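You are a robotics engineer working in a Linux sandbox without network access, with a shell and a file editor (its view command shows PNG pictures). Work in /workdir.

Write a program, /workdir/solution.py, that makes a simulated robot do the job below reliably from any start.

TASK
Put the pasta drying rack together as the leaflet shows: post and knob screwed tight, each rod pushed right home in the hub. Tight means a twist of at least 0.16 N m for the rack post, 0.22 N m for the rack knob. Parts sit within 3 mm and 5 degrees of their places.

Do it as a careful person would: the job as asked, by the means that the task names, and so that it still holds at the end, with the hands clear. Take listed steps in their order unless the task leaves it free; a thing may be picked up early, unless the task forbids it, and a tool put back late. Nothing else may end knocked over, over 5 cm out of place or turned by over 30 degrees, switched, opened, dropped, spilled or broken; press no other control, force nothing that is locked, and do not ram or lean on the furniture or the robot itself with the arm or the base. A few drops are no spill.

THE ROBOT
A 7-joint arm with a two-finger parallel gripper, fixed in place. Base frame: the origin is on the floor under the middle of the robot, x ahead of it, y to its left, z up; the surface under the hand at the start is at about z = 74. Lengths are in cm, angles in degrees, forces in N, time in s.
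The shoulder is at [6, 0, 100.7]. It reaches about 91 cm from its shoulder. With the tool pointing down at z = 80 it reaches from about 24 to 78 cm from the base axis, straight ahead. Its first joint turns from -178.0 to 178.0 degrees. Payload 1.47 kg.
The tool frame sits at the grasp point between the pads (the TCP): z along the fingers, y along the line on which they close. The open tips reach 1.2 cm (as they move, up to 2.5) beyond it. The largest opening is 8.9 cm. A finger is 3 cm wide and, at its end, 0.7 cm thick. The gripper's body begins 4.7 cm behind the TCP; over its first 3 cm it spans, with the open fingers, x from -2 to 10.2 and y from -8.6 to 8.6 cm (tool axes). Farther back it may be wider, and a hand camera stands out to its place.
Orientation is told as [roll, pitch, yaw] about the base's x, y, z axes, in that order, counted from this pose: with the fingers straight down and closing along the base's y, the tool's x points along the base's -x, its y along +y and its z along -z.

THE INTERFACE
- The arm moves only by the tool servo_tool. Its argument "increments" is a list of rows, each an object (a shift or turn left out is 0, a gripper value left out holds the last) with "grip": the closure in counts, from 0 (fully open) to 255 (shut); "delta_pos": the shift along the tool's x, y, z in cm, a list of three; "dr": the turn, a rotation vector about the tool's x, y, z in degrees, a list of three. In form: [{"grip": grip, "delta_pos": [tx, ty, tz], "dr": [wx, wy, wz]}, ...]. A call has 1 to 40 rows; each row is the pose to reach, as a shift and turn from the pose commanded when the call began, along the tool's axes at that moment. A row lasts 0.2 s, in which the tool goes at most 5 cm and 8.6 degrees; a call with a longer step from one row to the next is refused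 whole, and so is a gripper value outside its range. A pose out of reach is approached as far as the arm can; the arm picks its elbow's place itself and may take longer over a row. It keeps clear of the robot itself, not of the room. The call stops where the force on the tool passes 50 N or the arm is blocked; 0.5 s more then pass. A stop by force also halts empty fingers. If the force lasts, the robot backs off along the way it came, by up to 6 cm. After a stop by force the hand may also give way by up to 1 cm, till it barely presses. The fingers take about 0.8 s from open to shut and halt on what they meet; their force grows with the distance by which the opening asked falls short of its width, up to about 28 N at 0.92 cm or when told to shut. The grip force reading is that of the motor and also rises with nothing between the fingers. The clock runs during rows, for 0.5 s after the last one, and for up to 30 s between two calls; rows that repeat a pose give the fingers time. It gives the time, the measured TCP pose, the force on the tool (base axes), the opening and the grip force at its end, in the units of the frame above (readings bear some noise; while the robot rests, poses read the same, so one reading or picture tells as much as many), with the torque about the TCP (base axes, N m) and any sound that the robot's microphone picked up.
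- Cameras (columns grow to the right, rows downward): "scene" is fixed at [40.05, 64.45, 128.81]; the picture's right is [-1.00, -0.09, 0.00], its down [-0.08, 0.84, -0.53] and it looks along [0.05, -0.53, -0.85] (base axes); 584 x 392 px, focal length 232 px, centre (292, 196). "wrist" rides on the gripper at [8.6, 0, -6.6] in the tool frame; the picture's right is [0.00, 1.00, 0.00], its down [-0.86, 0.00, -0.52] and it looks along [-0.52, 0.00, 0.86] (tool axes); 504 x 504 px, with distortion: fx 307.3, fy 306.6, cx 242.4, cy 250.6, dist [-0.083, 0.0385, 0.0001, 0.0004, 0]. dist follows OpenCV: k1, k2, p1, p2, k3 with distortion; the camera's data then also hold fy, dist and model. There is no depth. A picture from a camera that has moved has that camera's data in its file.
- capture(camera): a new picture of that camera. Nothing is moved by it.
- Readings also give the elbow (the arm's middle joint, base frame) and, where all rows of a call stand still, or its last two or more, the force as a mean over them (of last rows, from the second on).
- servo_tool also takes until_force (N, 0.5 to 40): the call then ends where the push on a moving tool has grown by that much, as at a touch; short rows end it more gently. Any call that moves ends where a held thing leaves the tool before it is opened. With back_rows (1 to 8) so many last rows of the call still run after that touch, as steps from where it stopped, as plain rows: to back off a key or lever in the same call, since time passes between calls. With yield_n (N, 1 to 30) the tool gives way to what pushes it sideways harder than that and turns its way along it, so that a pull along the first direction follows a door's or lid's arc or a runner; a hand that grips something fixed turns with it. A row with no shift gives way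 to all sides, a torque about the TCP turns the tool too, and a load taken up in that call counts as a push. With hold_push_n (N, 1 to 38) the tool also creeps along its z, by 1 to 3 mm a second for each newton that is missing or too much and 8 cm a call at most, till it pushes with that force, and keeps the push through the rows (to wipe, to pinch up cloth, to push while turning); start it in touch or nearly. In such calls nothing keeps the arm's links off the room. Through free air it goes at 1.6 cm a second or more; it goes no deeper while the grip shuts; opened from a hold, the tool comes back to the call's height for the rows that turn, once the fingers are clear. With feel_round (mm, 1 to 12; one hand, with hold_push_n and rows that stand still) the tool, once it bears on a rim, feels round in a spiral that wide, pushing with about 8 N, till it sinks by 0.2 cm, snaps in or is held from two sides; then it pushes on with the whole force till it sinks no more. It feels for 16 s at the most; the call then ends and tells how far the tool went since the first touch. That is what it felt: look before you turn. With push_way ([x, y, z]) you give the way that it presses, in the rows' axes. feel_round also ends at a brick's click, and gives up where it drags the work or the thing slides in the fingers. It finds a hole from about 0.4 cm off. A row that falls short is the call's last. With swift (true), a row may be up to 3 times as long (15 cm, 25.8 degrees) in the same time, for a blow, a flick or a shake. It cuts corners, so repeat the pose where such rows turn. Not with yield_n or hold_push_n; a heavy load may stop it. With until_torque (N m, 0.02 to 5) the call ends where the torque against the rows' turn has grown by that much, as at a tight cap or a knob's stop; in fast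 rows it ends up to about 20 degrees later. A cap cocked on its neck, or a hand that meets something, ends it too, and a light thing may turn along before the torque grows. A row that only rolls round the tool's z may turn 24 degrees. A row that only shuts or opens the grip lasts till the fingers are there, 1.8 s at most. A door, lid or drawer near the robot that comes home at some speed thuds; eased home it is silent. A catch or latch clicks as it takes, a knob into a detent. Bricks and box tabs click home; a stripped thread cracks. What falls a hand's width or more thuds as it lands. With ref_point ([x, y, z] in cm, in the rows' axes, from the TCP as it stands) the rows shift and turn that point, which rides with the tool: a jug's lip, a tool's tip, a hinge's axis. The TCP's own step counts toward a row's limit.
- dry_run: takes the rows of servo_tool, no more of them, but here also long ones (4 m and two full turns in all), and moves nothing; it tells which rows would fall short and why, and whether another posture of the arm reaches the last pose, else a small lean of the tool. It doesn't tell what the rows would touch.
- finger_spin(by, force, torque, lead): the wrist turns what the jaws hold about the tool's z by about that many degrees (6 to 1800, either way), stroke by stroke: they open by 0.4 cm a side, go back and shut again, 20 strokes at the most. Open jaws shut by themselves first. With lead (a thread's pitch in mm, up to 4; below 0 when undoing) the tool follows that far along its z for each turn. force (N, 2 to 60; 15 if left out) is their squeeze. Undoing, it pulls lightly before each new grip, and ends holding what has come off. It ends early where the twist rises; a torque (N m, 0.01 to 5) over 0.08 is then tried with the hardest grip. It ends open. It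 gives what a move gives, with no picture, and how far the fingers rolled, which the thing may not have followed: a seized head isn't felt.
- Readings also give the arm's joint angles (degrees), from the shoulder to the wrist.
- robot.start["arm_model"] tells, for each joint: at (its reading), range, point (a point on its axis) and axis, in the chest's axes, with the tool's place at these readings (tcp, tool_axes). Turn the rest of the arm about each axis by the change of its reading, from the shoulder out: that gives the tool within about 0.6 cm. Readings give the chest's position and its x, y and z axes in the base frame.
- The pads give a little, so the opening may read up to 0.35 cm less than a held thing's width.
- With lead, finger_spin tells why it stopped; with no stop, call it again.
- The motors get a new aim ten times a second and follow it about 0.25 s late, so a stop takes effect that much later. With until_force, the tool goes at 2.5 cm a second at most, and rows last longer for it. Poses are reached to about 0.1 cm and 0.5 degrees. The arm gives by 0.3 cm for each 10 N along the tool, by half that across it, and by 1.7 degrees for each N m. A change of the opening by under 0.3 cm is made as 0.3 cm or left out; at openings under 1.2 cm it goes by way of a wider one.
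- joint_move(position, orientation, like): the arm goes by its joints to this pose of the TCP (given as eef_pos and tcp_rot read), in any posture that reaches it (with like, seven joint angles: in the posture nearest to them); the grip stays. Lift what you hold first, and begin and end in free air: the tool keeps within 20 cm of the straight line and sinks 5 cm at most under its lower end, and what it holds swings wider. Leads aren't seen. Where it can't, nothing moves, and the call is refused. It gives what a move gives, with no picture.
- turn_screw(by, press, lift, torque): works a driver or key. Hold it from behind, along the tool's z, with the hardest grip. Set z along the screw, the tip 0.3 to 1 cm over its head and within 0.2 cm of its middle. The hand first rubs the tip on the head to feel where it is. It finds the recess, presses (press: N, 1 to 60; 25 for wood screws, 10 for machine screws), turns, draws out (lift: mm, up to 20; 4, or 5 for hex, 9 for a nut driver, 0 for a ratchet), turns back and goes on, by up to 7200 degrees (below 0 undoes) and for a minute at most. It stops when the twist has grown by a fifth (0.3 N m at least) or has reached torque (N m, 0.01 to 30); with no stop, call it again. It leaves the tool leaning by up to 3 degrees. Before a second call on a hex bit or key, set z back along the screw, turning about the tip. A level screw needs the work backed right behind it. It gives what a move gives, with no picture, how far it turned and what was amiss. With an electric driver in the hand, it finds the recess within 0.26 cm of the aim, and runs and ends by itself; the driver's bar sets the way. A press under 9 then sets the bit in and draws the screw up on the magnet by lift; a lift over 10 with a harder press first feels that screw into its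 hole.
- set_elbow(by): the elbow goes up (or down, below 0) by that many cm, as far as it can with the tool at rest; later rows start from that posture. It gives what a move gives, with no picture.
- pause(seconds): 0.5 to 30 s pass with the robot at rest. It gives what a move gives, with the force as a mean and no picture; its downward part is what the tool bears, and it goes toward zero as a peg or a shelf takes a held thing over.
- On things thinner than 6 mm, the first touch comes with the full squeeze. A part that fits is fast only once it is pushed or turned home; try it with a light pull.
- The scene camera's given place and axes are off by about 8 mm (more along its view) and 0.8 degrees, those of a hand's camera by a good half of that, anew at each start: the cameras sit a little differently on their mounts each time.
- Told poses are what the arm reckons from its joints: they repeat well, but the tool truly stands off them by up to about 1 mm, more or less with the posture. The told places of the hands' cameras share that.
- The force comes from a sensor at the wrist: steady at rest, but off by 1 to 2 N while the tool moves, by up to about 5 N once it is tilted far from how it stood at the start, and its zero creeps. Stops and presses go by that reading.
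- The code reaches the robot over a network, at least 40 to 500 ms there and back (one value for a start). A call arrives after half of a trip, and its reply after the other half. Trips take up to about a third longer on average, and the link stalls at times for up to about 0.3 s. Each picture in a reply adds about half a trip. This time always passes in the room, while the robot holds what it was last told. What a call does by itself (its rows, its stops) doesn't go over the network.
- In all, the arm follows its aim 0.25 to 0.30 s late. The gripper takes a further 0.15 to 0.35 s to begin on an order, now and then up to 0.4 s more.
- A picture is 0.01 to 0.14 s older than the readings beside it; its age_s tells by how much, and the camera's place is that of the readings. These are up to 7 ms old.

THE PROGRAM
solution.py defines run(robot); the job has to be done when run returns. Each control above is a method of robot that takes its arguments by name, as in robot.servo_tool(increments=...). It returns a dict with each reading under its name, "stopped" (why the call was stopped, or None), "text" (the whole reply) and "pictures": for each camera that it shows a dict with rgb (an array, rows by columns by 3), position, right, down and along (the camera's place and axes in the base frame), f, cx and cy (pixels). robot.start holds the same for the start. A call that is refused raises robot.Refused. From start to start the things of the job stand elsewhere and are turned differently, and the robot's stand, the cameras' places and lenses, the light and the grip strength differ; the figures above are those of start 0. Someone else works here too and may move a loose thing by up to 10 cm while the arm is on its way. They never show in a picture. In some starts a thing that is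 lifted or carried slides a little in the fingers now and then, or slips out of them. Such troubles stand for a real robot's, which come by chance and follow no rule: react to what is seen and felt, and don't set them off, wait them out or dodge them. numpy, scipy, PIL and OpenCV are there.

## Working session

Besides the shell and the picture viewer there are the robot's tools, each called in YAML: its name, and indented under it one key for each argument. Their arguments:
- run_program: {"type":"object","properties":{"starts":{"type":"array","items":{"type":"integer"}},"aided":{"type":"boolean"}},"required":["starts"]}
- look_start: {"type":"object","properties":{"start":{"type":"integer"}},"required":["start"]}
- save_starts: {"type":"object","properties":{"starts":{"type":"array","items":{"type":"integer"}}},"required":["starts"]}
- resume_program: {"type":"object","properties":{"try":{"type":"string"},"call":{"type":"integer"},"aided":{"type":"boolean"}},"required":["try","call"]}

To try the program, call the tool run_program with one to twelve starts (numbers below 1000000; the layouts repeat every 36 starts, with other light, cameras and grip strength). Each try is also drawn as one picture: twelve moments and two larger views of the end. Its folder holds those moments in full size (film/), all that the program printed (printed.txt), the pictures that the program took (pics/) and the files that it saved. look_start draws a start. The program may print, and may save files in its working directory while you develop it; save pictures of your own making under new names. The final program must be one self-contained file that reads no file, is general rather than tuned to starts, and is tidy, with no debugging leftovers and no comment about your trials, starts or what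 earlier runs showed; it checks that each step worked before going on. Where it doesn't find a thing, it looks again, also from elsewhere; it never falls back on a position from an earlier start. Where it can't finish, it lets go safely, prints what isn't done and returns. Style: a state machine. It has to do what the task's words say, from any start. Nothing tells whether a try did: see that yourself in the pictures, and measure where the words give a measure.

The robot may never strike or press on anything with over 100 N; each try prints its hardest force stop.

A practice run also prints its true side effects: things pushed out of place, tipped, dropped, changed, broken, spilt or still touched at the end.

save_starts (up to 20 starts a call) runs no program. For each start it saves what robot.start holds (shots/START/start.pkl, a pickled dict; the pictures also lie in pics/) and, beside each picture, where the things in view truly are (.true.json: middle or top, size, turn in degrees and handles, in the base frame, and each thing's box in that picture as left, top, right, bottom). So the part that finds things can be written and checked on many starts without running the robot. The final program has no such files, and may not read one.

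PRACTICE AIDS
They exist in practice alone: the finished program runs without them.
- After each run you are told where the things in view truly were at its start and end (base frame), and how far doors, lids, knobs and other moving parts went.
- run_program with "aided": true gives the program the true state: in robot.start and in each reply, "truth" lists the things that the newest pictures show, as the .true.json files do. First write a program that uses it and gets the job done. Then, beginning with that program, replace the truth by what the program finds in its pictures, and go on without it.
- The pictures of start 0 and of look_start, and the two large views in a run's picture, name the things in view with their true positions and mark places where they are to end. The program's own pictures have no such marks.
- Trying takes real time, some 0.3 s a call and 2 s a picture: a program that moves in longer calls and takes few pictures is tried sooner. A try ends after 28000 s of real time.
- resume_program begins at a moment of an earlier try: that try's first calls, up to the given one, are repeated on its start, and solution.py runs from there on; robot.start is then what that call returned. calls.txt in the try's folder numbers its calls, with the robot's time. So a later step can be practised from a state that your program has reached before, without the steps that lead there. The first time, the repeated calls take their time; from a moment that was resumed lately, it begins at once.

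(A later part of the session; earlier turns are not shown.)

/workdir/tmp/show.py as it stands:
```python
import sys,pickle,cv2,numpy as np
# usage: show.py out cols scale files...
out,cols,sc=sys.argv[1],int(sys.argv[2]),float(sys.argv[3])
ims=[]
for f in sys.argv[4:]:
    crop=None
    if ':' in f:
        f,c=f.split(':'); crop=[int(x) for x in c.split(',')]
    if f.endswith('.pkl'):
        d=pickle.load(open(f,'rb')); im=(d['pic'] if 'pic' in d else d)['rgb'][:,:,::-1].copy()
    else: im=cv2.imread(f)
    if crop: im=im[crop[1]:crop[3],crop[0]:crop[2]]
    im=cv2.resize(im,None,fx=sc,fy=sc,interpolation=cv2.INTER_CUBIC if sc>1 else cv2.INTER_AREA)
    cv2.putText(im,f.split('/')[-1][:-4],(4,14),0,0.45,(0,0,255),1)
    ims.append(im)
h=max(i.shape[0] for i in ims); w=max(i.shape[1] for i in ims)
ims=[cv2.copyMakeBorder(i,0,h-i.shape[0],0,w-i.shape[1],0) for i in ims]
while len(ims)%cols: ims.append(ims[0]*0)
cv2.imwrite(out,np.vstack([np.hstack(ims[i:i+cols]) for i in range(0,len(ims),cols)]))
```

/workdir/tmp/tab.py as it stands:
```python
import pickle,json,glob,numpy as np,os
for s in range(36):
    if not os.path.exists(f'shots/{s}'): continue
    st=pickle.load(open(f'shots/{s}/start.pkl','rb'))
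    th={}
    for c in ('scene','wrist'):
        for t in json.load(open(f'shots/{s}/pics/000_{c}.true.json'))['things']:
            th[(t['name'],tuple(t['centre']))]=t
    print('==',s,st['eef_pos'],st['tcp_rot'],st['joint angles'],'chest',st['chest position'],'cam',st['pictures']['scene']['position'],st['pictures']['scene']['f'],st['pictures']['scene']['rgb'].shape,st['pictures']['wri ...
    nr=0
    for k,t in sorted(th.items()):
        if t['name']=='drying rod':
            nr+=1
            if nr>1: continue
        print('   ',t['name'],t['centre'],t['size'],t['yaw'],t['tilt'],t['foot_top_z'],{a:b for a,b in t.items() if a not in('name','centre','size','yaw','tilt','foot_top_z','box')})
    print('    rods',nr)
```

View /workdir/tmp/a.png

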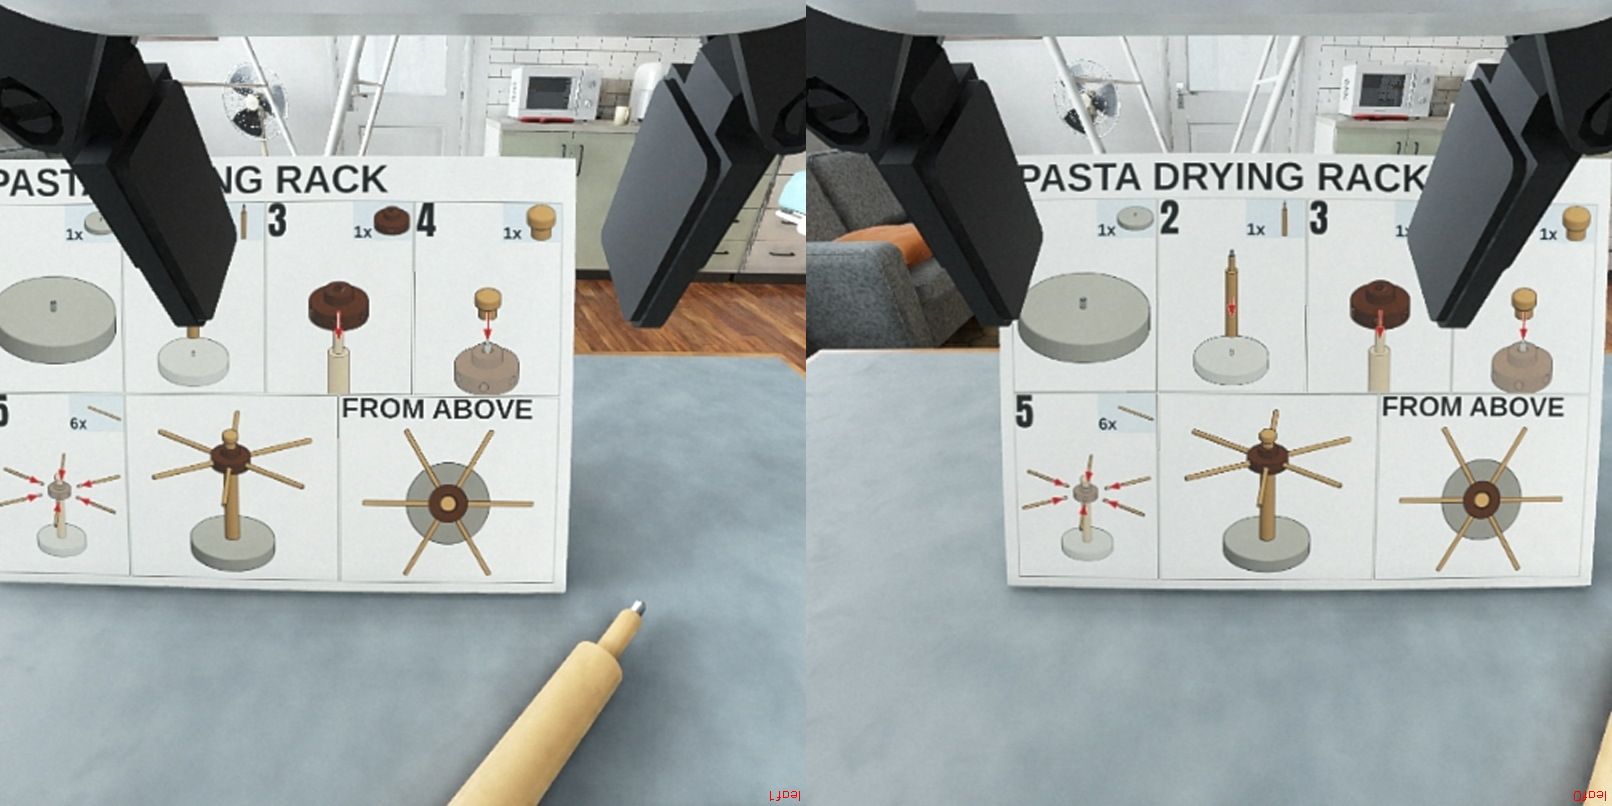

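View /workdir/tmp/b.png

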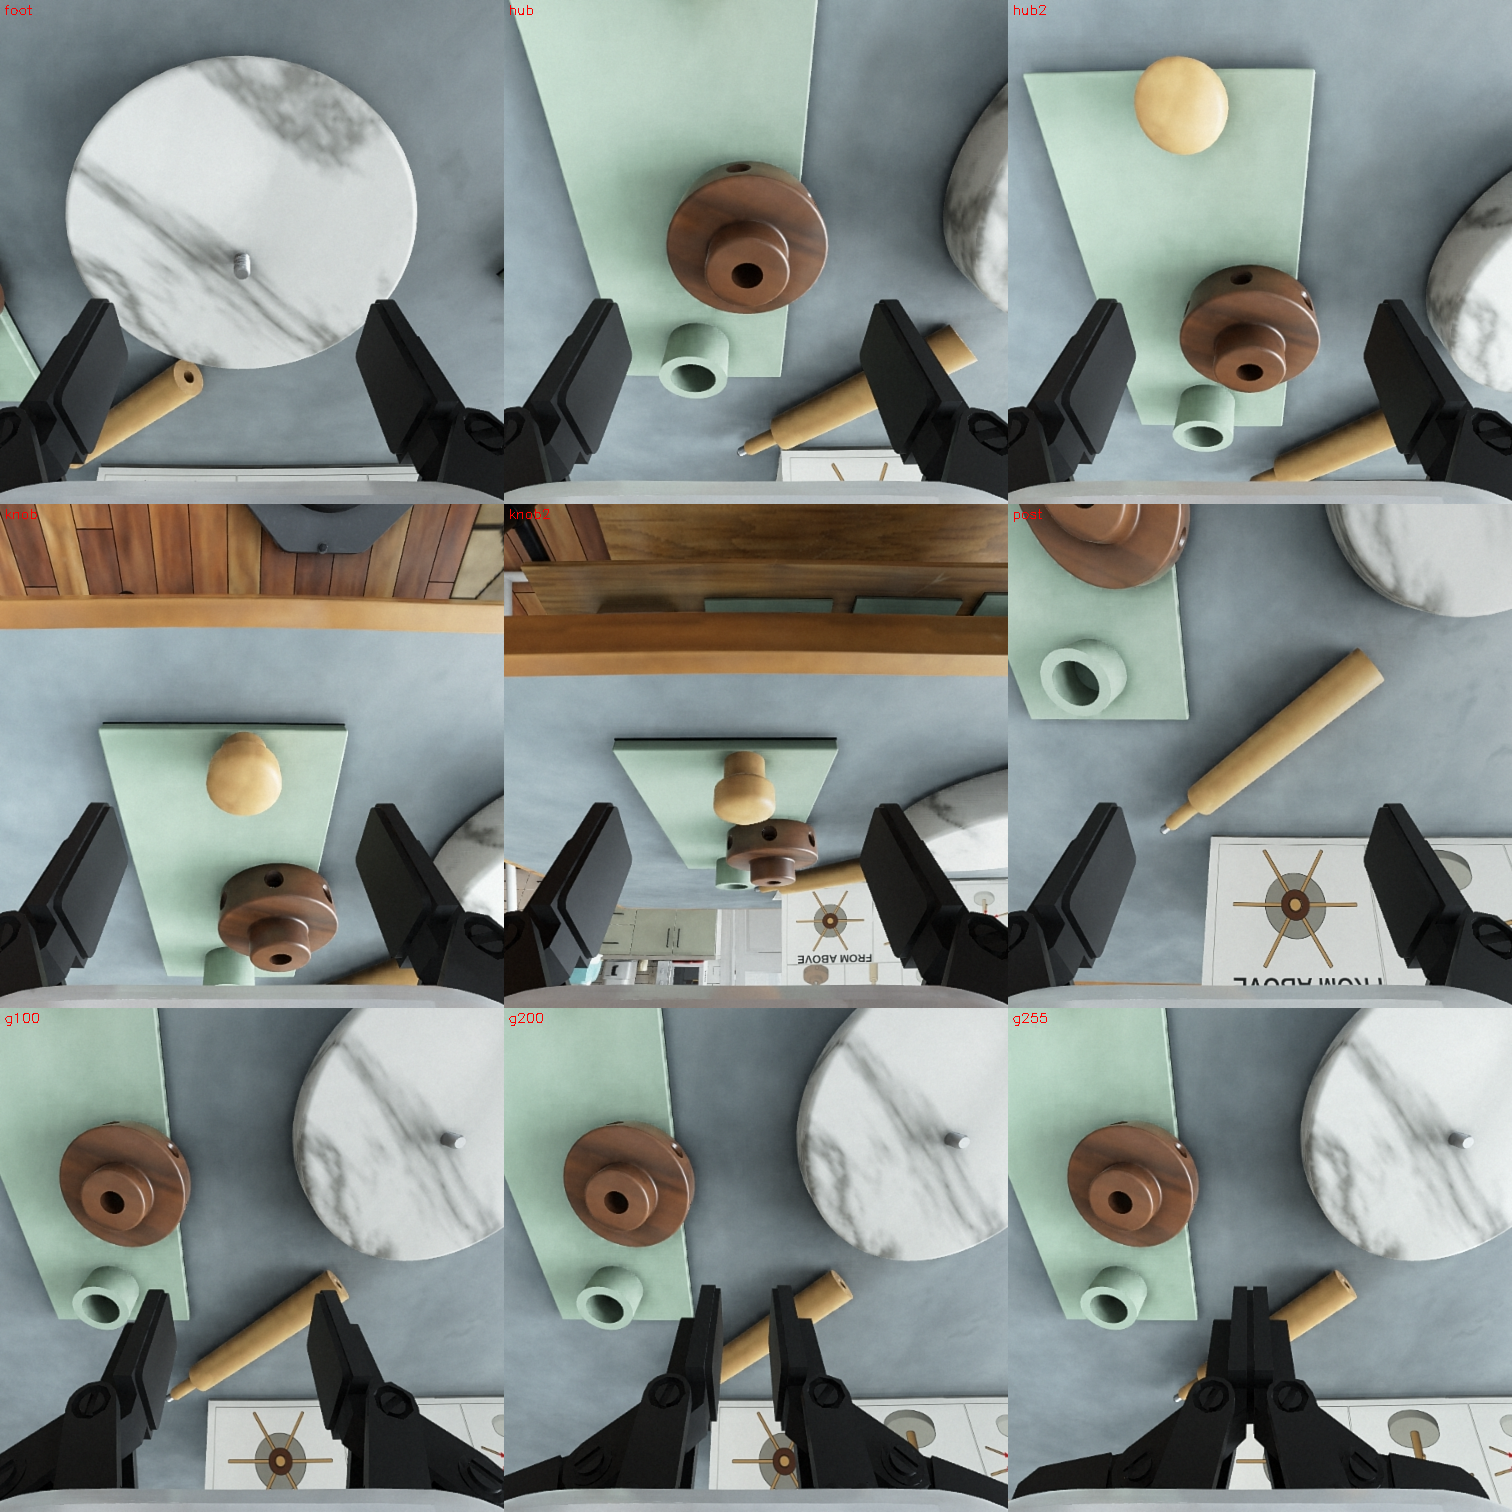

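```bash
cd /workdir
cat > tmp/cam.py <<'E'
import pickle,numpy as np,cv2
from scipy.spatial.transform import Rotation as Rot
for s in range(0,36,4):
    p=pickle.load(open(f'shots/{s}/start.pkl','rb'))
    w=p['pictures']['wrist']
    R=Rot.from_euler('xyz',p['tcp_rot'],degrees=True).as_matrix()@np.diag([-1,1,-1.])
    print(s,w['f'],w['fy'],w['cx'],w['cy'],w['dist'],np.round(R.T@(w['position']-p['eef_pos']),2),np.round(R.T@w['along'],4),np.round(R.T@w['right'],4))
import glob
for f in sorted(glob.glob('runs/004_start1/*.pkl')):
    d=pickle.load(open(f,'rb')); w=d['pic']; R=d['R']
    print(f[-10:],np.round(R.T@(w['position']-d['p']),2),np.round(R.T@w['along'],4),np.round(R.T@w['right'],4),w['age_s'],w['position'])
E
python3 tmp/cam.py; cd runs/004_start1; python3 /workdir/tmp/show.py /workdir/tmp/a.png 3 4 knob2.pkl:185,235,325,395 hub.pkl:175,150,315,310 post.pkl:135,215,275,345 foot.pkl:150,240,290,400 knob.pkl:205,345,345,480 g0.pkl:380,80,504,200
```

```text
0 307.3 306.6 242.4 250.6 [-0.083   0.0385  0.0001  0.0004  0.    ] [ 8.63  0.07 -6.55] [-5.169e-01 -6.000e-04  8.560e-01] [0.0014 1.     0.0016]
4 307.3 306.6 242.4 250.6 [-0.083   0.0385  0.0001  0.0004  0.    ] [ 8.97  0.11 -6.34] [-0.516  -0.001   0.8566] [-1.e-03  1.e+00  5.e-04]
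8 307.3 306.6 242.4 250.6 [-0.083   0.0385  0.0001  0.0004  0.    ] [ 8.74 -0.01 -6.52] [-0.5168  0.0012  0.856 ] [ 7.e-04  1.e+00 -1.e-03]
12 307.3 306.6 242.4 250.6 [-0.083   0.0385  0.0001  0.0004  0.    ] [ 8.73 -0.05 -6.51] [-0.5173  0.0011  0.8558] [ 4.e-04  1.e+00 -1.e-03]
16 307.3 306.6 242.4 250.6 [-0.083   0.0385  0.0001  0.0004  0.    ] [ 8.59  0.07 -6.54] [-5.166e-01  1.000e-04  8.563e-01] [-1.e-04  1.e+00 -2.e-04]
20 307.3 306.6 242.4 250.6 [-0.083   0.0385  0.0001  0.0004  0.    ] [ 8.58 -0.08 -6.52] [-0.5184 -0.0016  0.8552] [3.e-04 1.e+00 2.e-03]
24 307.3 306.6 242.4 250.6 [-0.083   0.0385  0.0001  0.0004  0.    ] [ 8.73  0.04 -6.55] [-5.176e-01  4.000e-04  8.556e-01] [8.e-04 1.e+00 0.e+00]
28 307.3 306.6 242.4 250.6 [-0.083   0.0385  0.0001  0.0004  0.    ] [ 8.66 -0.08 -6.53] [-5.168e-01  8.000e-04  8.561e-01] [-9.0e-04  1.0e+00 -1.4e-03]
32 307.3 306.6 242.4 250.6 [-0.083   0.0385  0.0001  0.0004  0.    ] [ 8.6  -0.03 -6.55] [-0.516  -0.0022  0.8565] [-0.0019  1.      0.0014]
1/foot.pkl [ 8.71 -0.09 -6.54] [-5.193e-01  1.000e-04  8.546e-01] [1.6e-03 1.0e+00 8.0e-04] 0.041 [35.85  3.9  90.52]
rt1/g0.pkl [ 8.72 -0.07 -6.54] [-0.5173 -0.0014  0.8558] [4.0e-04 1.0e+00 1.9e-03] 0.027 [41.24 -8.59 96.51]
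1/g100.pkl [ 8.72 -0.07 -6.54] [-0.5173 -0.0014  0.8558] [4.0e-04 1.0e+00 1.9e-03] 0.041 [41.24 -8.59 96.51]
1/g150.pkl [ 8.72 -0.07 -6.54] [-0.5173 -0.0014  0.8558] [4.0e-04 1.0e+00 1.9e-03] 0.022 [41.24 -8.59 96.51]
1/g200.pkl [ 8.72 -0.07 -6.54] [-0.5173 -0.0014  0.8558] [4.0e-04 1.0e+00 1.9e-03] 0.041 [41.24 -8.59 96.51]
1/g230.pkl [ 8.72 -0.07 -6.54] [-0.5173 -0.0014  0.8558] [4.0e-04 1.0e+00 1.9e-03] 0.022 [41.24 -8.59 96.51]
1/g255.pkl [ 8.72 -0.07 -6.54] [-0.5173 -0.0014  0.8558] [4.0e-04 1.0e+00 1.9e-03] 0.048 [41.24 -8.59 96.51]
t1/g50.pkl [ 8.72 -0.07 -6.54] [-0.5173 -0.0014  0.8558] [4.0e-04 1.0e+00 1.9e-03] 0.046 [41.24 -8.59 96.51]
t1/hub.pkl [ 8.72 -0.03 -6.57] [-0.5192 -0.0023  0.8546] [2.0e-04 1.0e+00 2.9e-03] 0.039 [ 39.48 -16.53  90.52]
1/hub2.pkl [ 8.65 -0.1  -6.56] [-0.5153 -0.0016  0.857 ] [7.0e-04 1.0e+00 2.2e-03] 0.052 [ 33.7  -16.29  89.66]
1/knob.pkl [ 8.75 -0.08 -6.5 ] [-0.5181 -0.0011  0.8553] [5.0e-04 1.0e+00 1.6e-03] 0.034 [ 26.6  -19.06  88.47]
/knob2.pkl [ 8.74 -0.08 -6.55] [-5.185e-01 -2.000e-04  8.550e-01] [0.0013 1.     0.0011] 0.039 [ 19.53 -18.97  84.25]
/leaf0.pkl [ 8.81 -0.02 -6.48] [-5.208e-01  2.000e-04  8.536e-01] [0.003  1.     0.0016] 0.046 [ 53.97  13.91 103.81]
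/leaf1.pkl [ 8.77 -0.06 -6.59] [-0.5182 -0.0039  0.8553] [-1.0e-04  1.0e+00  4.5e-03] 0.05 [ 53.91  -2.03 103.87]
1/post.pkl [ 8.75 -0.03 -6.51] [-5.198e-01 -5.000e-04  8.543e-01] [0.0018 1.     0.0018] 0.044 [51.2  -8.67 96.61]
```

View /workdir/tmp/a.png

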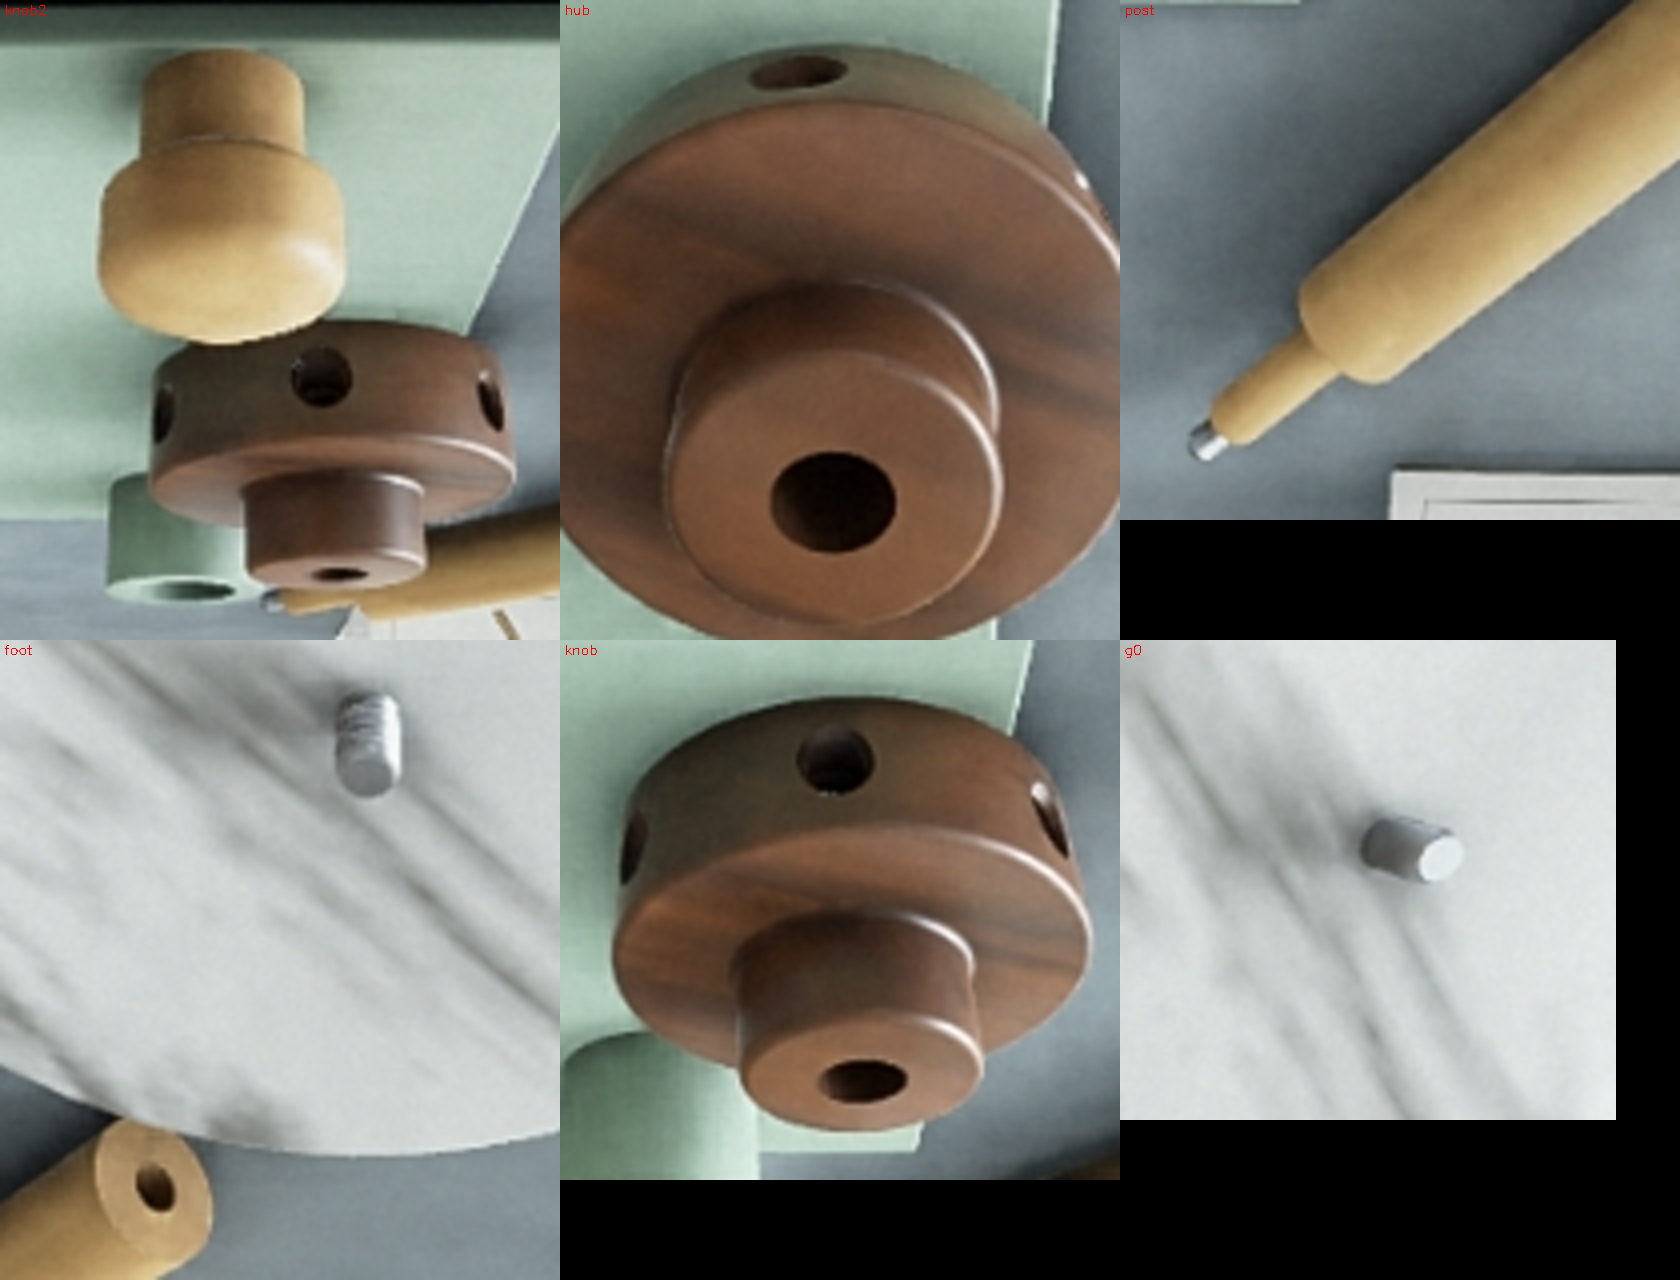

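```bash
cd /workdir && cat > tmp/fit0.py <<'E'
import pickle,numpy as np,cv2,glob,sys
from scipy.spatial.transform import Rotation as Rot
from scipy.optimize import least_squares
from scipy.ndimage import map_coordinates, gaussian_filter1d
def unit(v): v=np.asarray(v,float); return v/np.linalg.norm(v,axis=-1,keepdims=True)
def rotv(v): return Rot.from_rotvec(np.asarray(v,float),degrees=True).as_matrix()
def frame(z,x=(1,0.1,0.05)):
    z=unit(z); x=np.asarray(x,float); x=unit(x-z*(x@z)); return np.column_stack([x,np.cross(z,x),z])
CT=Rot.from_matrix(np.column_stack([[0,1,0],[-0.856,0,-0.517],[-0.517,0,0.856]])).as_matrix()
class V:
    def __init__(s,f,mode):
        d=pickle.load(open(f,'rb')); w=d['pic']; s.w=w; s.name=f.split('/')[-1]
        s.rgb=w['rgb'].astype(np.float32)
        if mode=='cam':
            s.c=np.array(w['position']); s.C=Rot.from_matrix(np.column_stack([w['right'],w['down'],w['along']])).as_matrix()
        else:
            s.c=d['p']+d['R']@[8.7,0,-6.55]; s.C=d['R']@CT
        dark=(s.rgb.max(2)<75)&(np.ptp(s.rgb,axis=2)<14); dark[:270]=0
        dark=cv2.morphologyEx(dark.astype(np.uint8),cv2.MORPH_OPEN,np.ones((9,9))); dark[478:]=1
        s.mask=cv2.dilate(dark,np.ones((11,11)))
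    def pose(s,d): return s.c+s.C@d[:3], s.C@rotv(d[3:6])
    def proj(s,P,d):
        c,C=s.pose(d); q=(P-c)@C; x,y=q[:,0]/q[:,2],q[:,1]/q[:,2]; k1,k2,p1,p2,_=s.w['dist']; r=x*x+y*y; g=1+k1*r+k2*r*r
        return np.column_stack([s.w['f']*(x*g+2*p1*x*y+p2*(r+2*x*x))+s.w['cx'],s.w['fy']*(y*g+p1*(r+2*y*y)+2*p2*x*y)+s.w['cy']])
def cham(r,h,c,top): return [(r,h-c),(r-.3*c,h-.3*c),(r-c,h)] if top else [(r-c,h),(r-.3*c,h+.3*c),(r,h+c)]
SH=dict(
 foot=(lambda a:[(0,0)]+cham(9,0,.15,0)+cham(9,a[0],a[1],1)+[(0,a[0])],[3.5,.15]),
 stud=(lambda a:[(0,3.5),(a[0],3.5),(a[0],a[1]),(0,a[1])],[.4,5.0]),
 hub=(lambda a:[(0,0)]+cham(4.2,0,.12,0)+cham(4.2,a[0],.12,1)+[(a[1],a[0])]+cham(a[1],4.4,.12,1)+[(0,4.4)],[2.4,2.0]),
 knob=(lambda a:[(0,0)]+cham(a[0],0,.1,0)+[(a[0],a[1])]+cham(1.7,a[1],a[2],0)+cham(1.7,3.6,a[2],1)+[(0,3.6)],[1.2,1.4,.6]),
 post=(lambda a:[(0,0)]+cham(1.5,0,.1,0)+cham(1.5,a[0],.1,1)+[(a[1],a[0])]+cham(a[1],a[2],.08,1)+[(.4,a[2]),(.4,23.6),(0,23.6)],[18,.7,22.4]))
def pts(prof,idx):
    i,t,a=idx; prof=np.array(prof); rh=prof[i]*(1-t[:,None])+prof[np.minimum(i+1,len(prof)-1)]*t[:,None]
    return np.column_stack([rh[:,0]*np.cos(a),rh[:,0]*np.sin(a),rh[:,1]])
def outline(prof,p,R,v,d):
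    prof=np.array(prof); c=R.T@(v.pose(d)[0]-p); rho=np.hypot(c[0],c[1]); az=np.arctan2(c[1],c[0])
    e=np.diff(prof,axis=0); n=unit(np.column_stack([e[:,1],-e[:,0]]))
    I,T,A,Tn=[],[],[],[]; ds=np.linalg.norm(c)/307*4
    for i in range(1,len(prof)-1):
        if e[i-1,0]*e[i,1]-e[i-1,1]*e[i,0]<=0: continue
        r,h=prof[i]; a=np.linspace(0,2*np.pi,max(12,int(6.28*r/ds)),endpoint=False)
        f=[m[0]*(rho*np.cos(a-az)-r)+m[1]*(c[2]-h) for m in (n[i-1],n[i])]
        for x in a[f[0]*f[1]<0]: I.append(i);T.append(0);A.append(x);Tn.append([-np.sin(x),np.cos(x),0,*(n[i-1]+n[i])])
    for i in range(len(e)):
        if abs(n[i,0])<1e-6: continue
        k=(prof[i,0]-n[i,1]*(c[2]-prof[i,1])/n[i,0])/rho; m=int(np.linalg.norm(e[i])/ds)
        if abs(k)>=1: continue
        for x in (az+np.arccos(k),az-np.arccos(k)):
            for t in (np.arange(m)+.5)/max(m,1): I.append(i);T.append(t);A.append(x);Tn.append([e[i,0]*np.cos(x),e[i,0]*np.sin(x),e[i,1],*n[i]])
    idx=[np.array(I),np.array(T,float),np.array(A)]; Tn=np.array(Tn); P=pts(prof,idx)@R.T+p
    u=v.proj(P,d); t=unit(v.proj(P+.01*unit(Tn[:,:3])@R.T,d)-u); N=np.column_stack([t[:,1],-t[:,0]])
    o=np.column_stack([Tn[:,3]*np.cos(idx[2]),Tn[:,3]*np.sin(idx[2]),Tn[:,4]])
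    N*=np.sign(((v.proj(P+.01*o@R.T,d)-u)*N).sum(1))[:,None]
    m=np.zeros((504,504),np.uint8); a=np.linspace(0,6.283,48)
    rings=[v.proj(np.column_stack([r*np.cos(a),r*np.sin(a),a*0+h])@R.T+p,d) for r,h in prof]
    for x,y in zip(rings,rings[1:]): cv2.fillConvexPoly(m,cv2.convexHull(np.clip(np.round(np.vstack([x,y])),-3000,3000).astype(np.int32)),1)
    q=np.round(u+2.5*N).astype(int); ok=(q>8).all(1)&(q<495).all(1)&((P-v.c)@v.C[:,2]>3); q=np.clip(q,0,503)
    ok&=(m[q[:,1],q[:,0]]==0)&(v.mask[q[:,1],q[:,0]]==0)
    return [x[ok] for x in idx],u[ok],N[ok]
def edges(v,u,N,L):
    s=np.arange(-L-2,L+2.01,.5); Q=(u[:,None]+s[None,:,None]*N[:,None]).astype(np.float32); T=np.column_stack([N[:,1],-N[:,0]])[:,None].astype(np.float32)
    pr=sum(cv2.remap(v.rgb,Q+k*T,None,cv2.INTER_CUBIC) for k in(-1,0,1))/3
    g=np.linalg.norm(gaussian_filter1d(pr,1.4,axis=1,order=1),axis=2)*2
    k=np.argmax((g*np.exp(-.5*(s/L)**2))[:,4:-4],1)+4; r=np.arange(len(k))
    a,b,c=g[r,k-1],g[r,k],g[r,k+1]; off=s[k]+.5*np.clip(.5*(a-c)/np.minimum(a-2*b+c,-1e-6),-1,1)
    return u+off[:,None]*N, np.clip(b/25,0,1)
if __name__=='__main__':
  for mode in ('tcp','cam'):
    vs=[V('runs/004_start1/'+n+'.pkl',mode) for n in 'foot hub hub2 knob knob2 post g0 leaf1'.split()]
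    ax=np.array([np.cos(np.radians(-46)),np.sin(np.radians(-46)),0])
    par=dict(d=np.zeros(6),foot=[44.7,4.],hub=[48.3,-16.4],knob=[35.3,-18.9],post=[65.4,-8.6,-46],zb=[74.9],**{'s'+k:SH[k][1] for k in SH})
    keys=list(par); sp=np.cumsum([len(par[k]) for k in keys])[:-1]; x0=np.concatenate([par[k] for k in keys]); x=x0.copy()
    def un(x): return dict(zip(keys,np.split(x,sp)))
    def pose(k,P):
        if k in('foot','stud'): return np.r_[P['foot'],74],np.eye(3)
        if k=='post':
            a=np.radians(P[k][2]); ax=np.array([np.cos(a),np.sin(a),0]); return np.r_[P[k][:2],75.5]-11.8*ax,frame(ax,[0,0,1])
        return np.r_[P[k],P['zb']],np.eye(3)
    for L in (12,8,5,3,2,2):
        P=un(x); obs=[]
        for v in vs:
            for k in SH:
                idx,u,N=outline(SH[k][0](P['s'+k]),*pose(k,P),v,P['d'])
                if len(u)>3: obs.append((v,k,idx,N,*edges(v,u,N,L)))
        def res(x,split=False):
            P=un(x); out=[]
            for v,k,idx,N,e,w in obs:
                p,R=pose(k,P); out.append(w*((v.proj(pts(SH[k][0](P['s'+k]),idx)@R.T+p,P['d'])-e)*N).sum(1))
            return out if split else np.concatenate(out+[(x-x0)*.5])
        r=least_squares(res,x,loss='cauchy',f_scale=max(.5,L/5),max_nfev=15); x=r.x
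    print(mode,np.median(abs(r.fun)),{k:np.round(v,3).tolist() for k,v in un(x).items()})
    ims={v.name:cv2.resize(v.w['rgb'][:,:,::-1],None,fx=2,fy=2) for v in vs}
    print([(o[0].name[:-4],o[1],round(float(np.median(rr)),2),round(float(np.median(abs(rr))),2)) for o,rr in zip(obs,res(x,True))])
E
time python3 tmp/fit0.py
```

```text
tcp 0.30609648507587633 {'d': [-5.243, 0.872, 0.015, -0.119, 0.13, -0.329], 'foot': [45.031, -1.238], 'hub': [48.642, -21.66], 'knob': [35.635, -24.124], 'post': [65.747, -13.861, -45.699], 'zb': [75.0], 'sfoot': [3.487, 0.213], 'sstud': [0.389, 4.846], 'shub': [2.508, 1.952], 'sknob': [1.174, 1.373, 0.706], 'spost': [18.081, 0.699, 22.32]}
[('foot', 'foot', 0.0, 0.16), ('foot', 'stud', -0.07, 0.38), ('foot', 'post', 0.03, 0.07), ('hub', 'foot', 0.23, 0.45), ('hub', 'hub', 0.35, 0.4), ('hub', 'post', 0.19, 0.3), ('hub2', 'foot', 0.5, 0.5), ('hub2', 'hub', 0.02, 0.58), ('hub2', 'knob', -0.07, 0.22), ('hub2', 'post', -0.23, 1.02), ('knob', 'foot', 0.44, 0.56), ('knob', 'hub', 0.22, 0.41), ('knob', 'knob', -0.02, 0.3), ('knob', 'post', 0.27, 0.35), ('knob2', 'foot', -0.35, 0.58), ('knob2', 'hub', -0.09, 0.56), ('knob2', 'knob', 0.05, 0.53), ('knob2', 'post', 0.27, 0.43), ('post', 'foot', 0.13, 0.38), ('post', 'hub', 0.37, 1.31), ('post', 'post', -0.13, 0.21), ('g0', 'foot', 0.03, 0.25), ('g0', 'stud', 0.33, 0.44), ('g0', 'hub', 0.01, 0.17), ('g0', 'post', -0.33, 0.37), ('leaf1', 'post', -0.16, 0.21)]
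cam 0.1842291995494163 {'d': [-1.727, 0.489, -0.013, -0.325, 0.223, -0.146], 'foot': [44.774, 2.222], 'hub': [48.378, -18.209], 'knob': [35.379, -20.698], 'post': [65.457, -10.412, -45.62], 'zb': [74.822], 'sfoot': [3.516, 0.393], 'sstud': [0.394, 4.712], 'shub': [2.546, 1.991], 'sknob': [1.227, 1.152, 0.733], 'spost': [18.012, 0.699, 22.253]}
[('foot', 'foot', 0.04, 0.16), ('foot', 'stud', -0.06, 0.17), ('foot', 'post', -0.07, 0.09), ('hub', 'foot', 1.17, 1.17), ('hub', 'hub', 0.12, 0.17), ('hub', 'post', -0.04, 0.16), ('hub2', 'foot', 0.3, 0.44), ('hub2', 'hub', 0.09, 0.29), ('hub2', 'knob', -0.21, 0.22), ('hub2', 'post', 0.04, 0.18), ('knob', 'foot', 2.58, 2.58), ('knob', 'hub', 0.05, 0.15), ('knob', 'knob', 0.05, 0.24), ('knob', 'post', 0.11, 0.12), ('knob2', 'foot', -0.99, 1.06), ('knob2', 'hub', 0.13, 0.54), ('knob2', 'knob', 0.27, 0.38), ('knob2', 'post', 0.26, 0.5), ('post', 'foot', 0.15, 0.23), ('post', 'hub', 0.03, 0.21), ('post', 'post', -0.02, 0.07), ('g0', 'foot', 0.12, 0.2), ('g0', 'stud', 0.1, 0.31), ('g0', 'hub', 0.06, 0.12), ('g0', 'post', -0.02, 0.11), ('leaf1', 'post', -0.05, 0.1)]/workdir/tmp/fit0.py:57: RuntimeWarning: invalid value encountered in cast
  q=np.round(u+2.5*N).astype(int); ok=(q>8).all(1)&(q<495).all(1)&((P-v.c)@v.C[:,2]>3); q=np.clip(q,0,503)

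real	0m10.629s
user	0m14.777s
sys	0m0.319s
```

```bash
cd /workdir
cat > tmp/ortho_scene.py <<'E'
import pickle,numpy as np,cv2
ims=[]
for s in range(12,36):
    w=pickle.load(open(f'shots/{s}/start.pkl','rb'))['pictures']['scene']
    X,Y=np.meshgrid(np.arange(100,15,-.3),np.arange(75,-50,-.3),indexing='ij')
    P=np.stack([X,Y,X*0+75],-1)-w['position']; z=P@w['along']
    im=cv2.remap(w['rgb'][:,:,::-1],(P@w['right']/z*w['f']+w['cx']).astype('f4'),(P@w['down']/z*w['f']+w['cy']).astype('f4'),cv2.INTER_LINEAR)
    cv2.putText(im,str(s),(5,25),0,0.8,(0,0,255),2); ims.append(im)
cv2.imwrite('tmp/a.png',np.vstack([np.hstack(ims[i:i+4]) for i in range(0,24,4)]))
E
python3 tmp/ortho_scene.py
```

```text
(no output)
```

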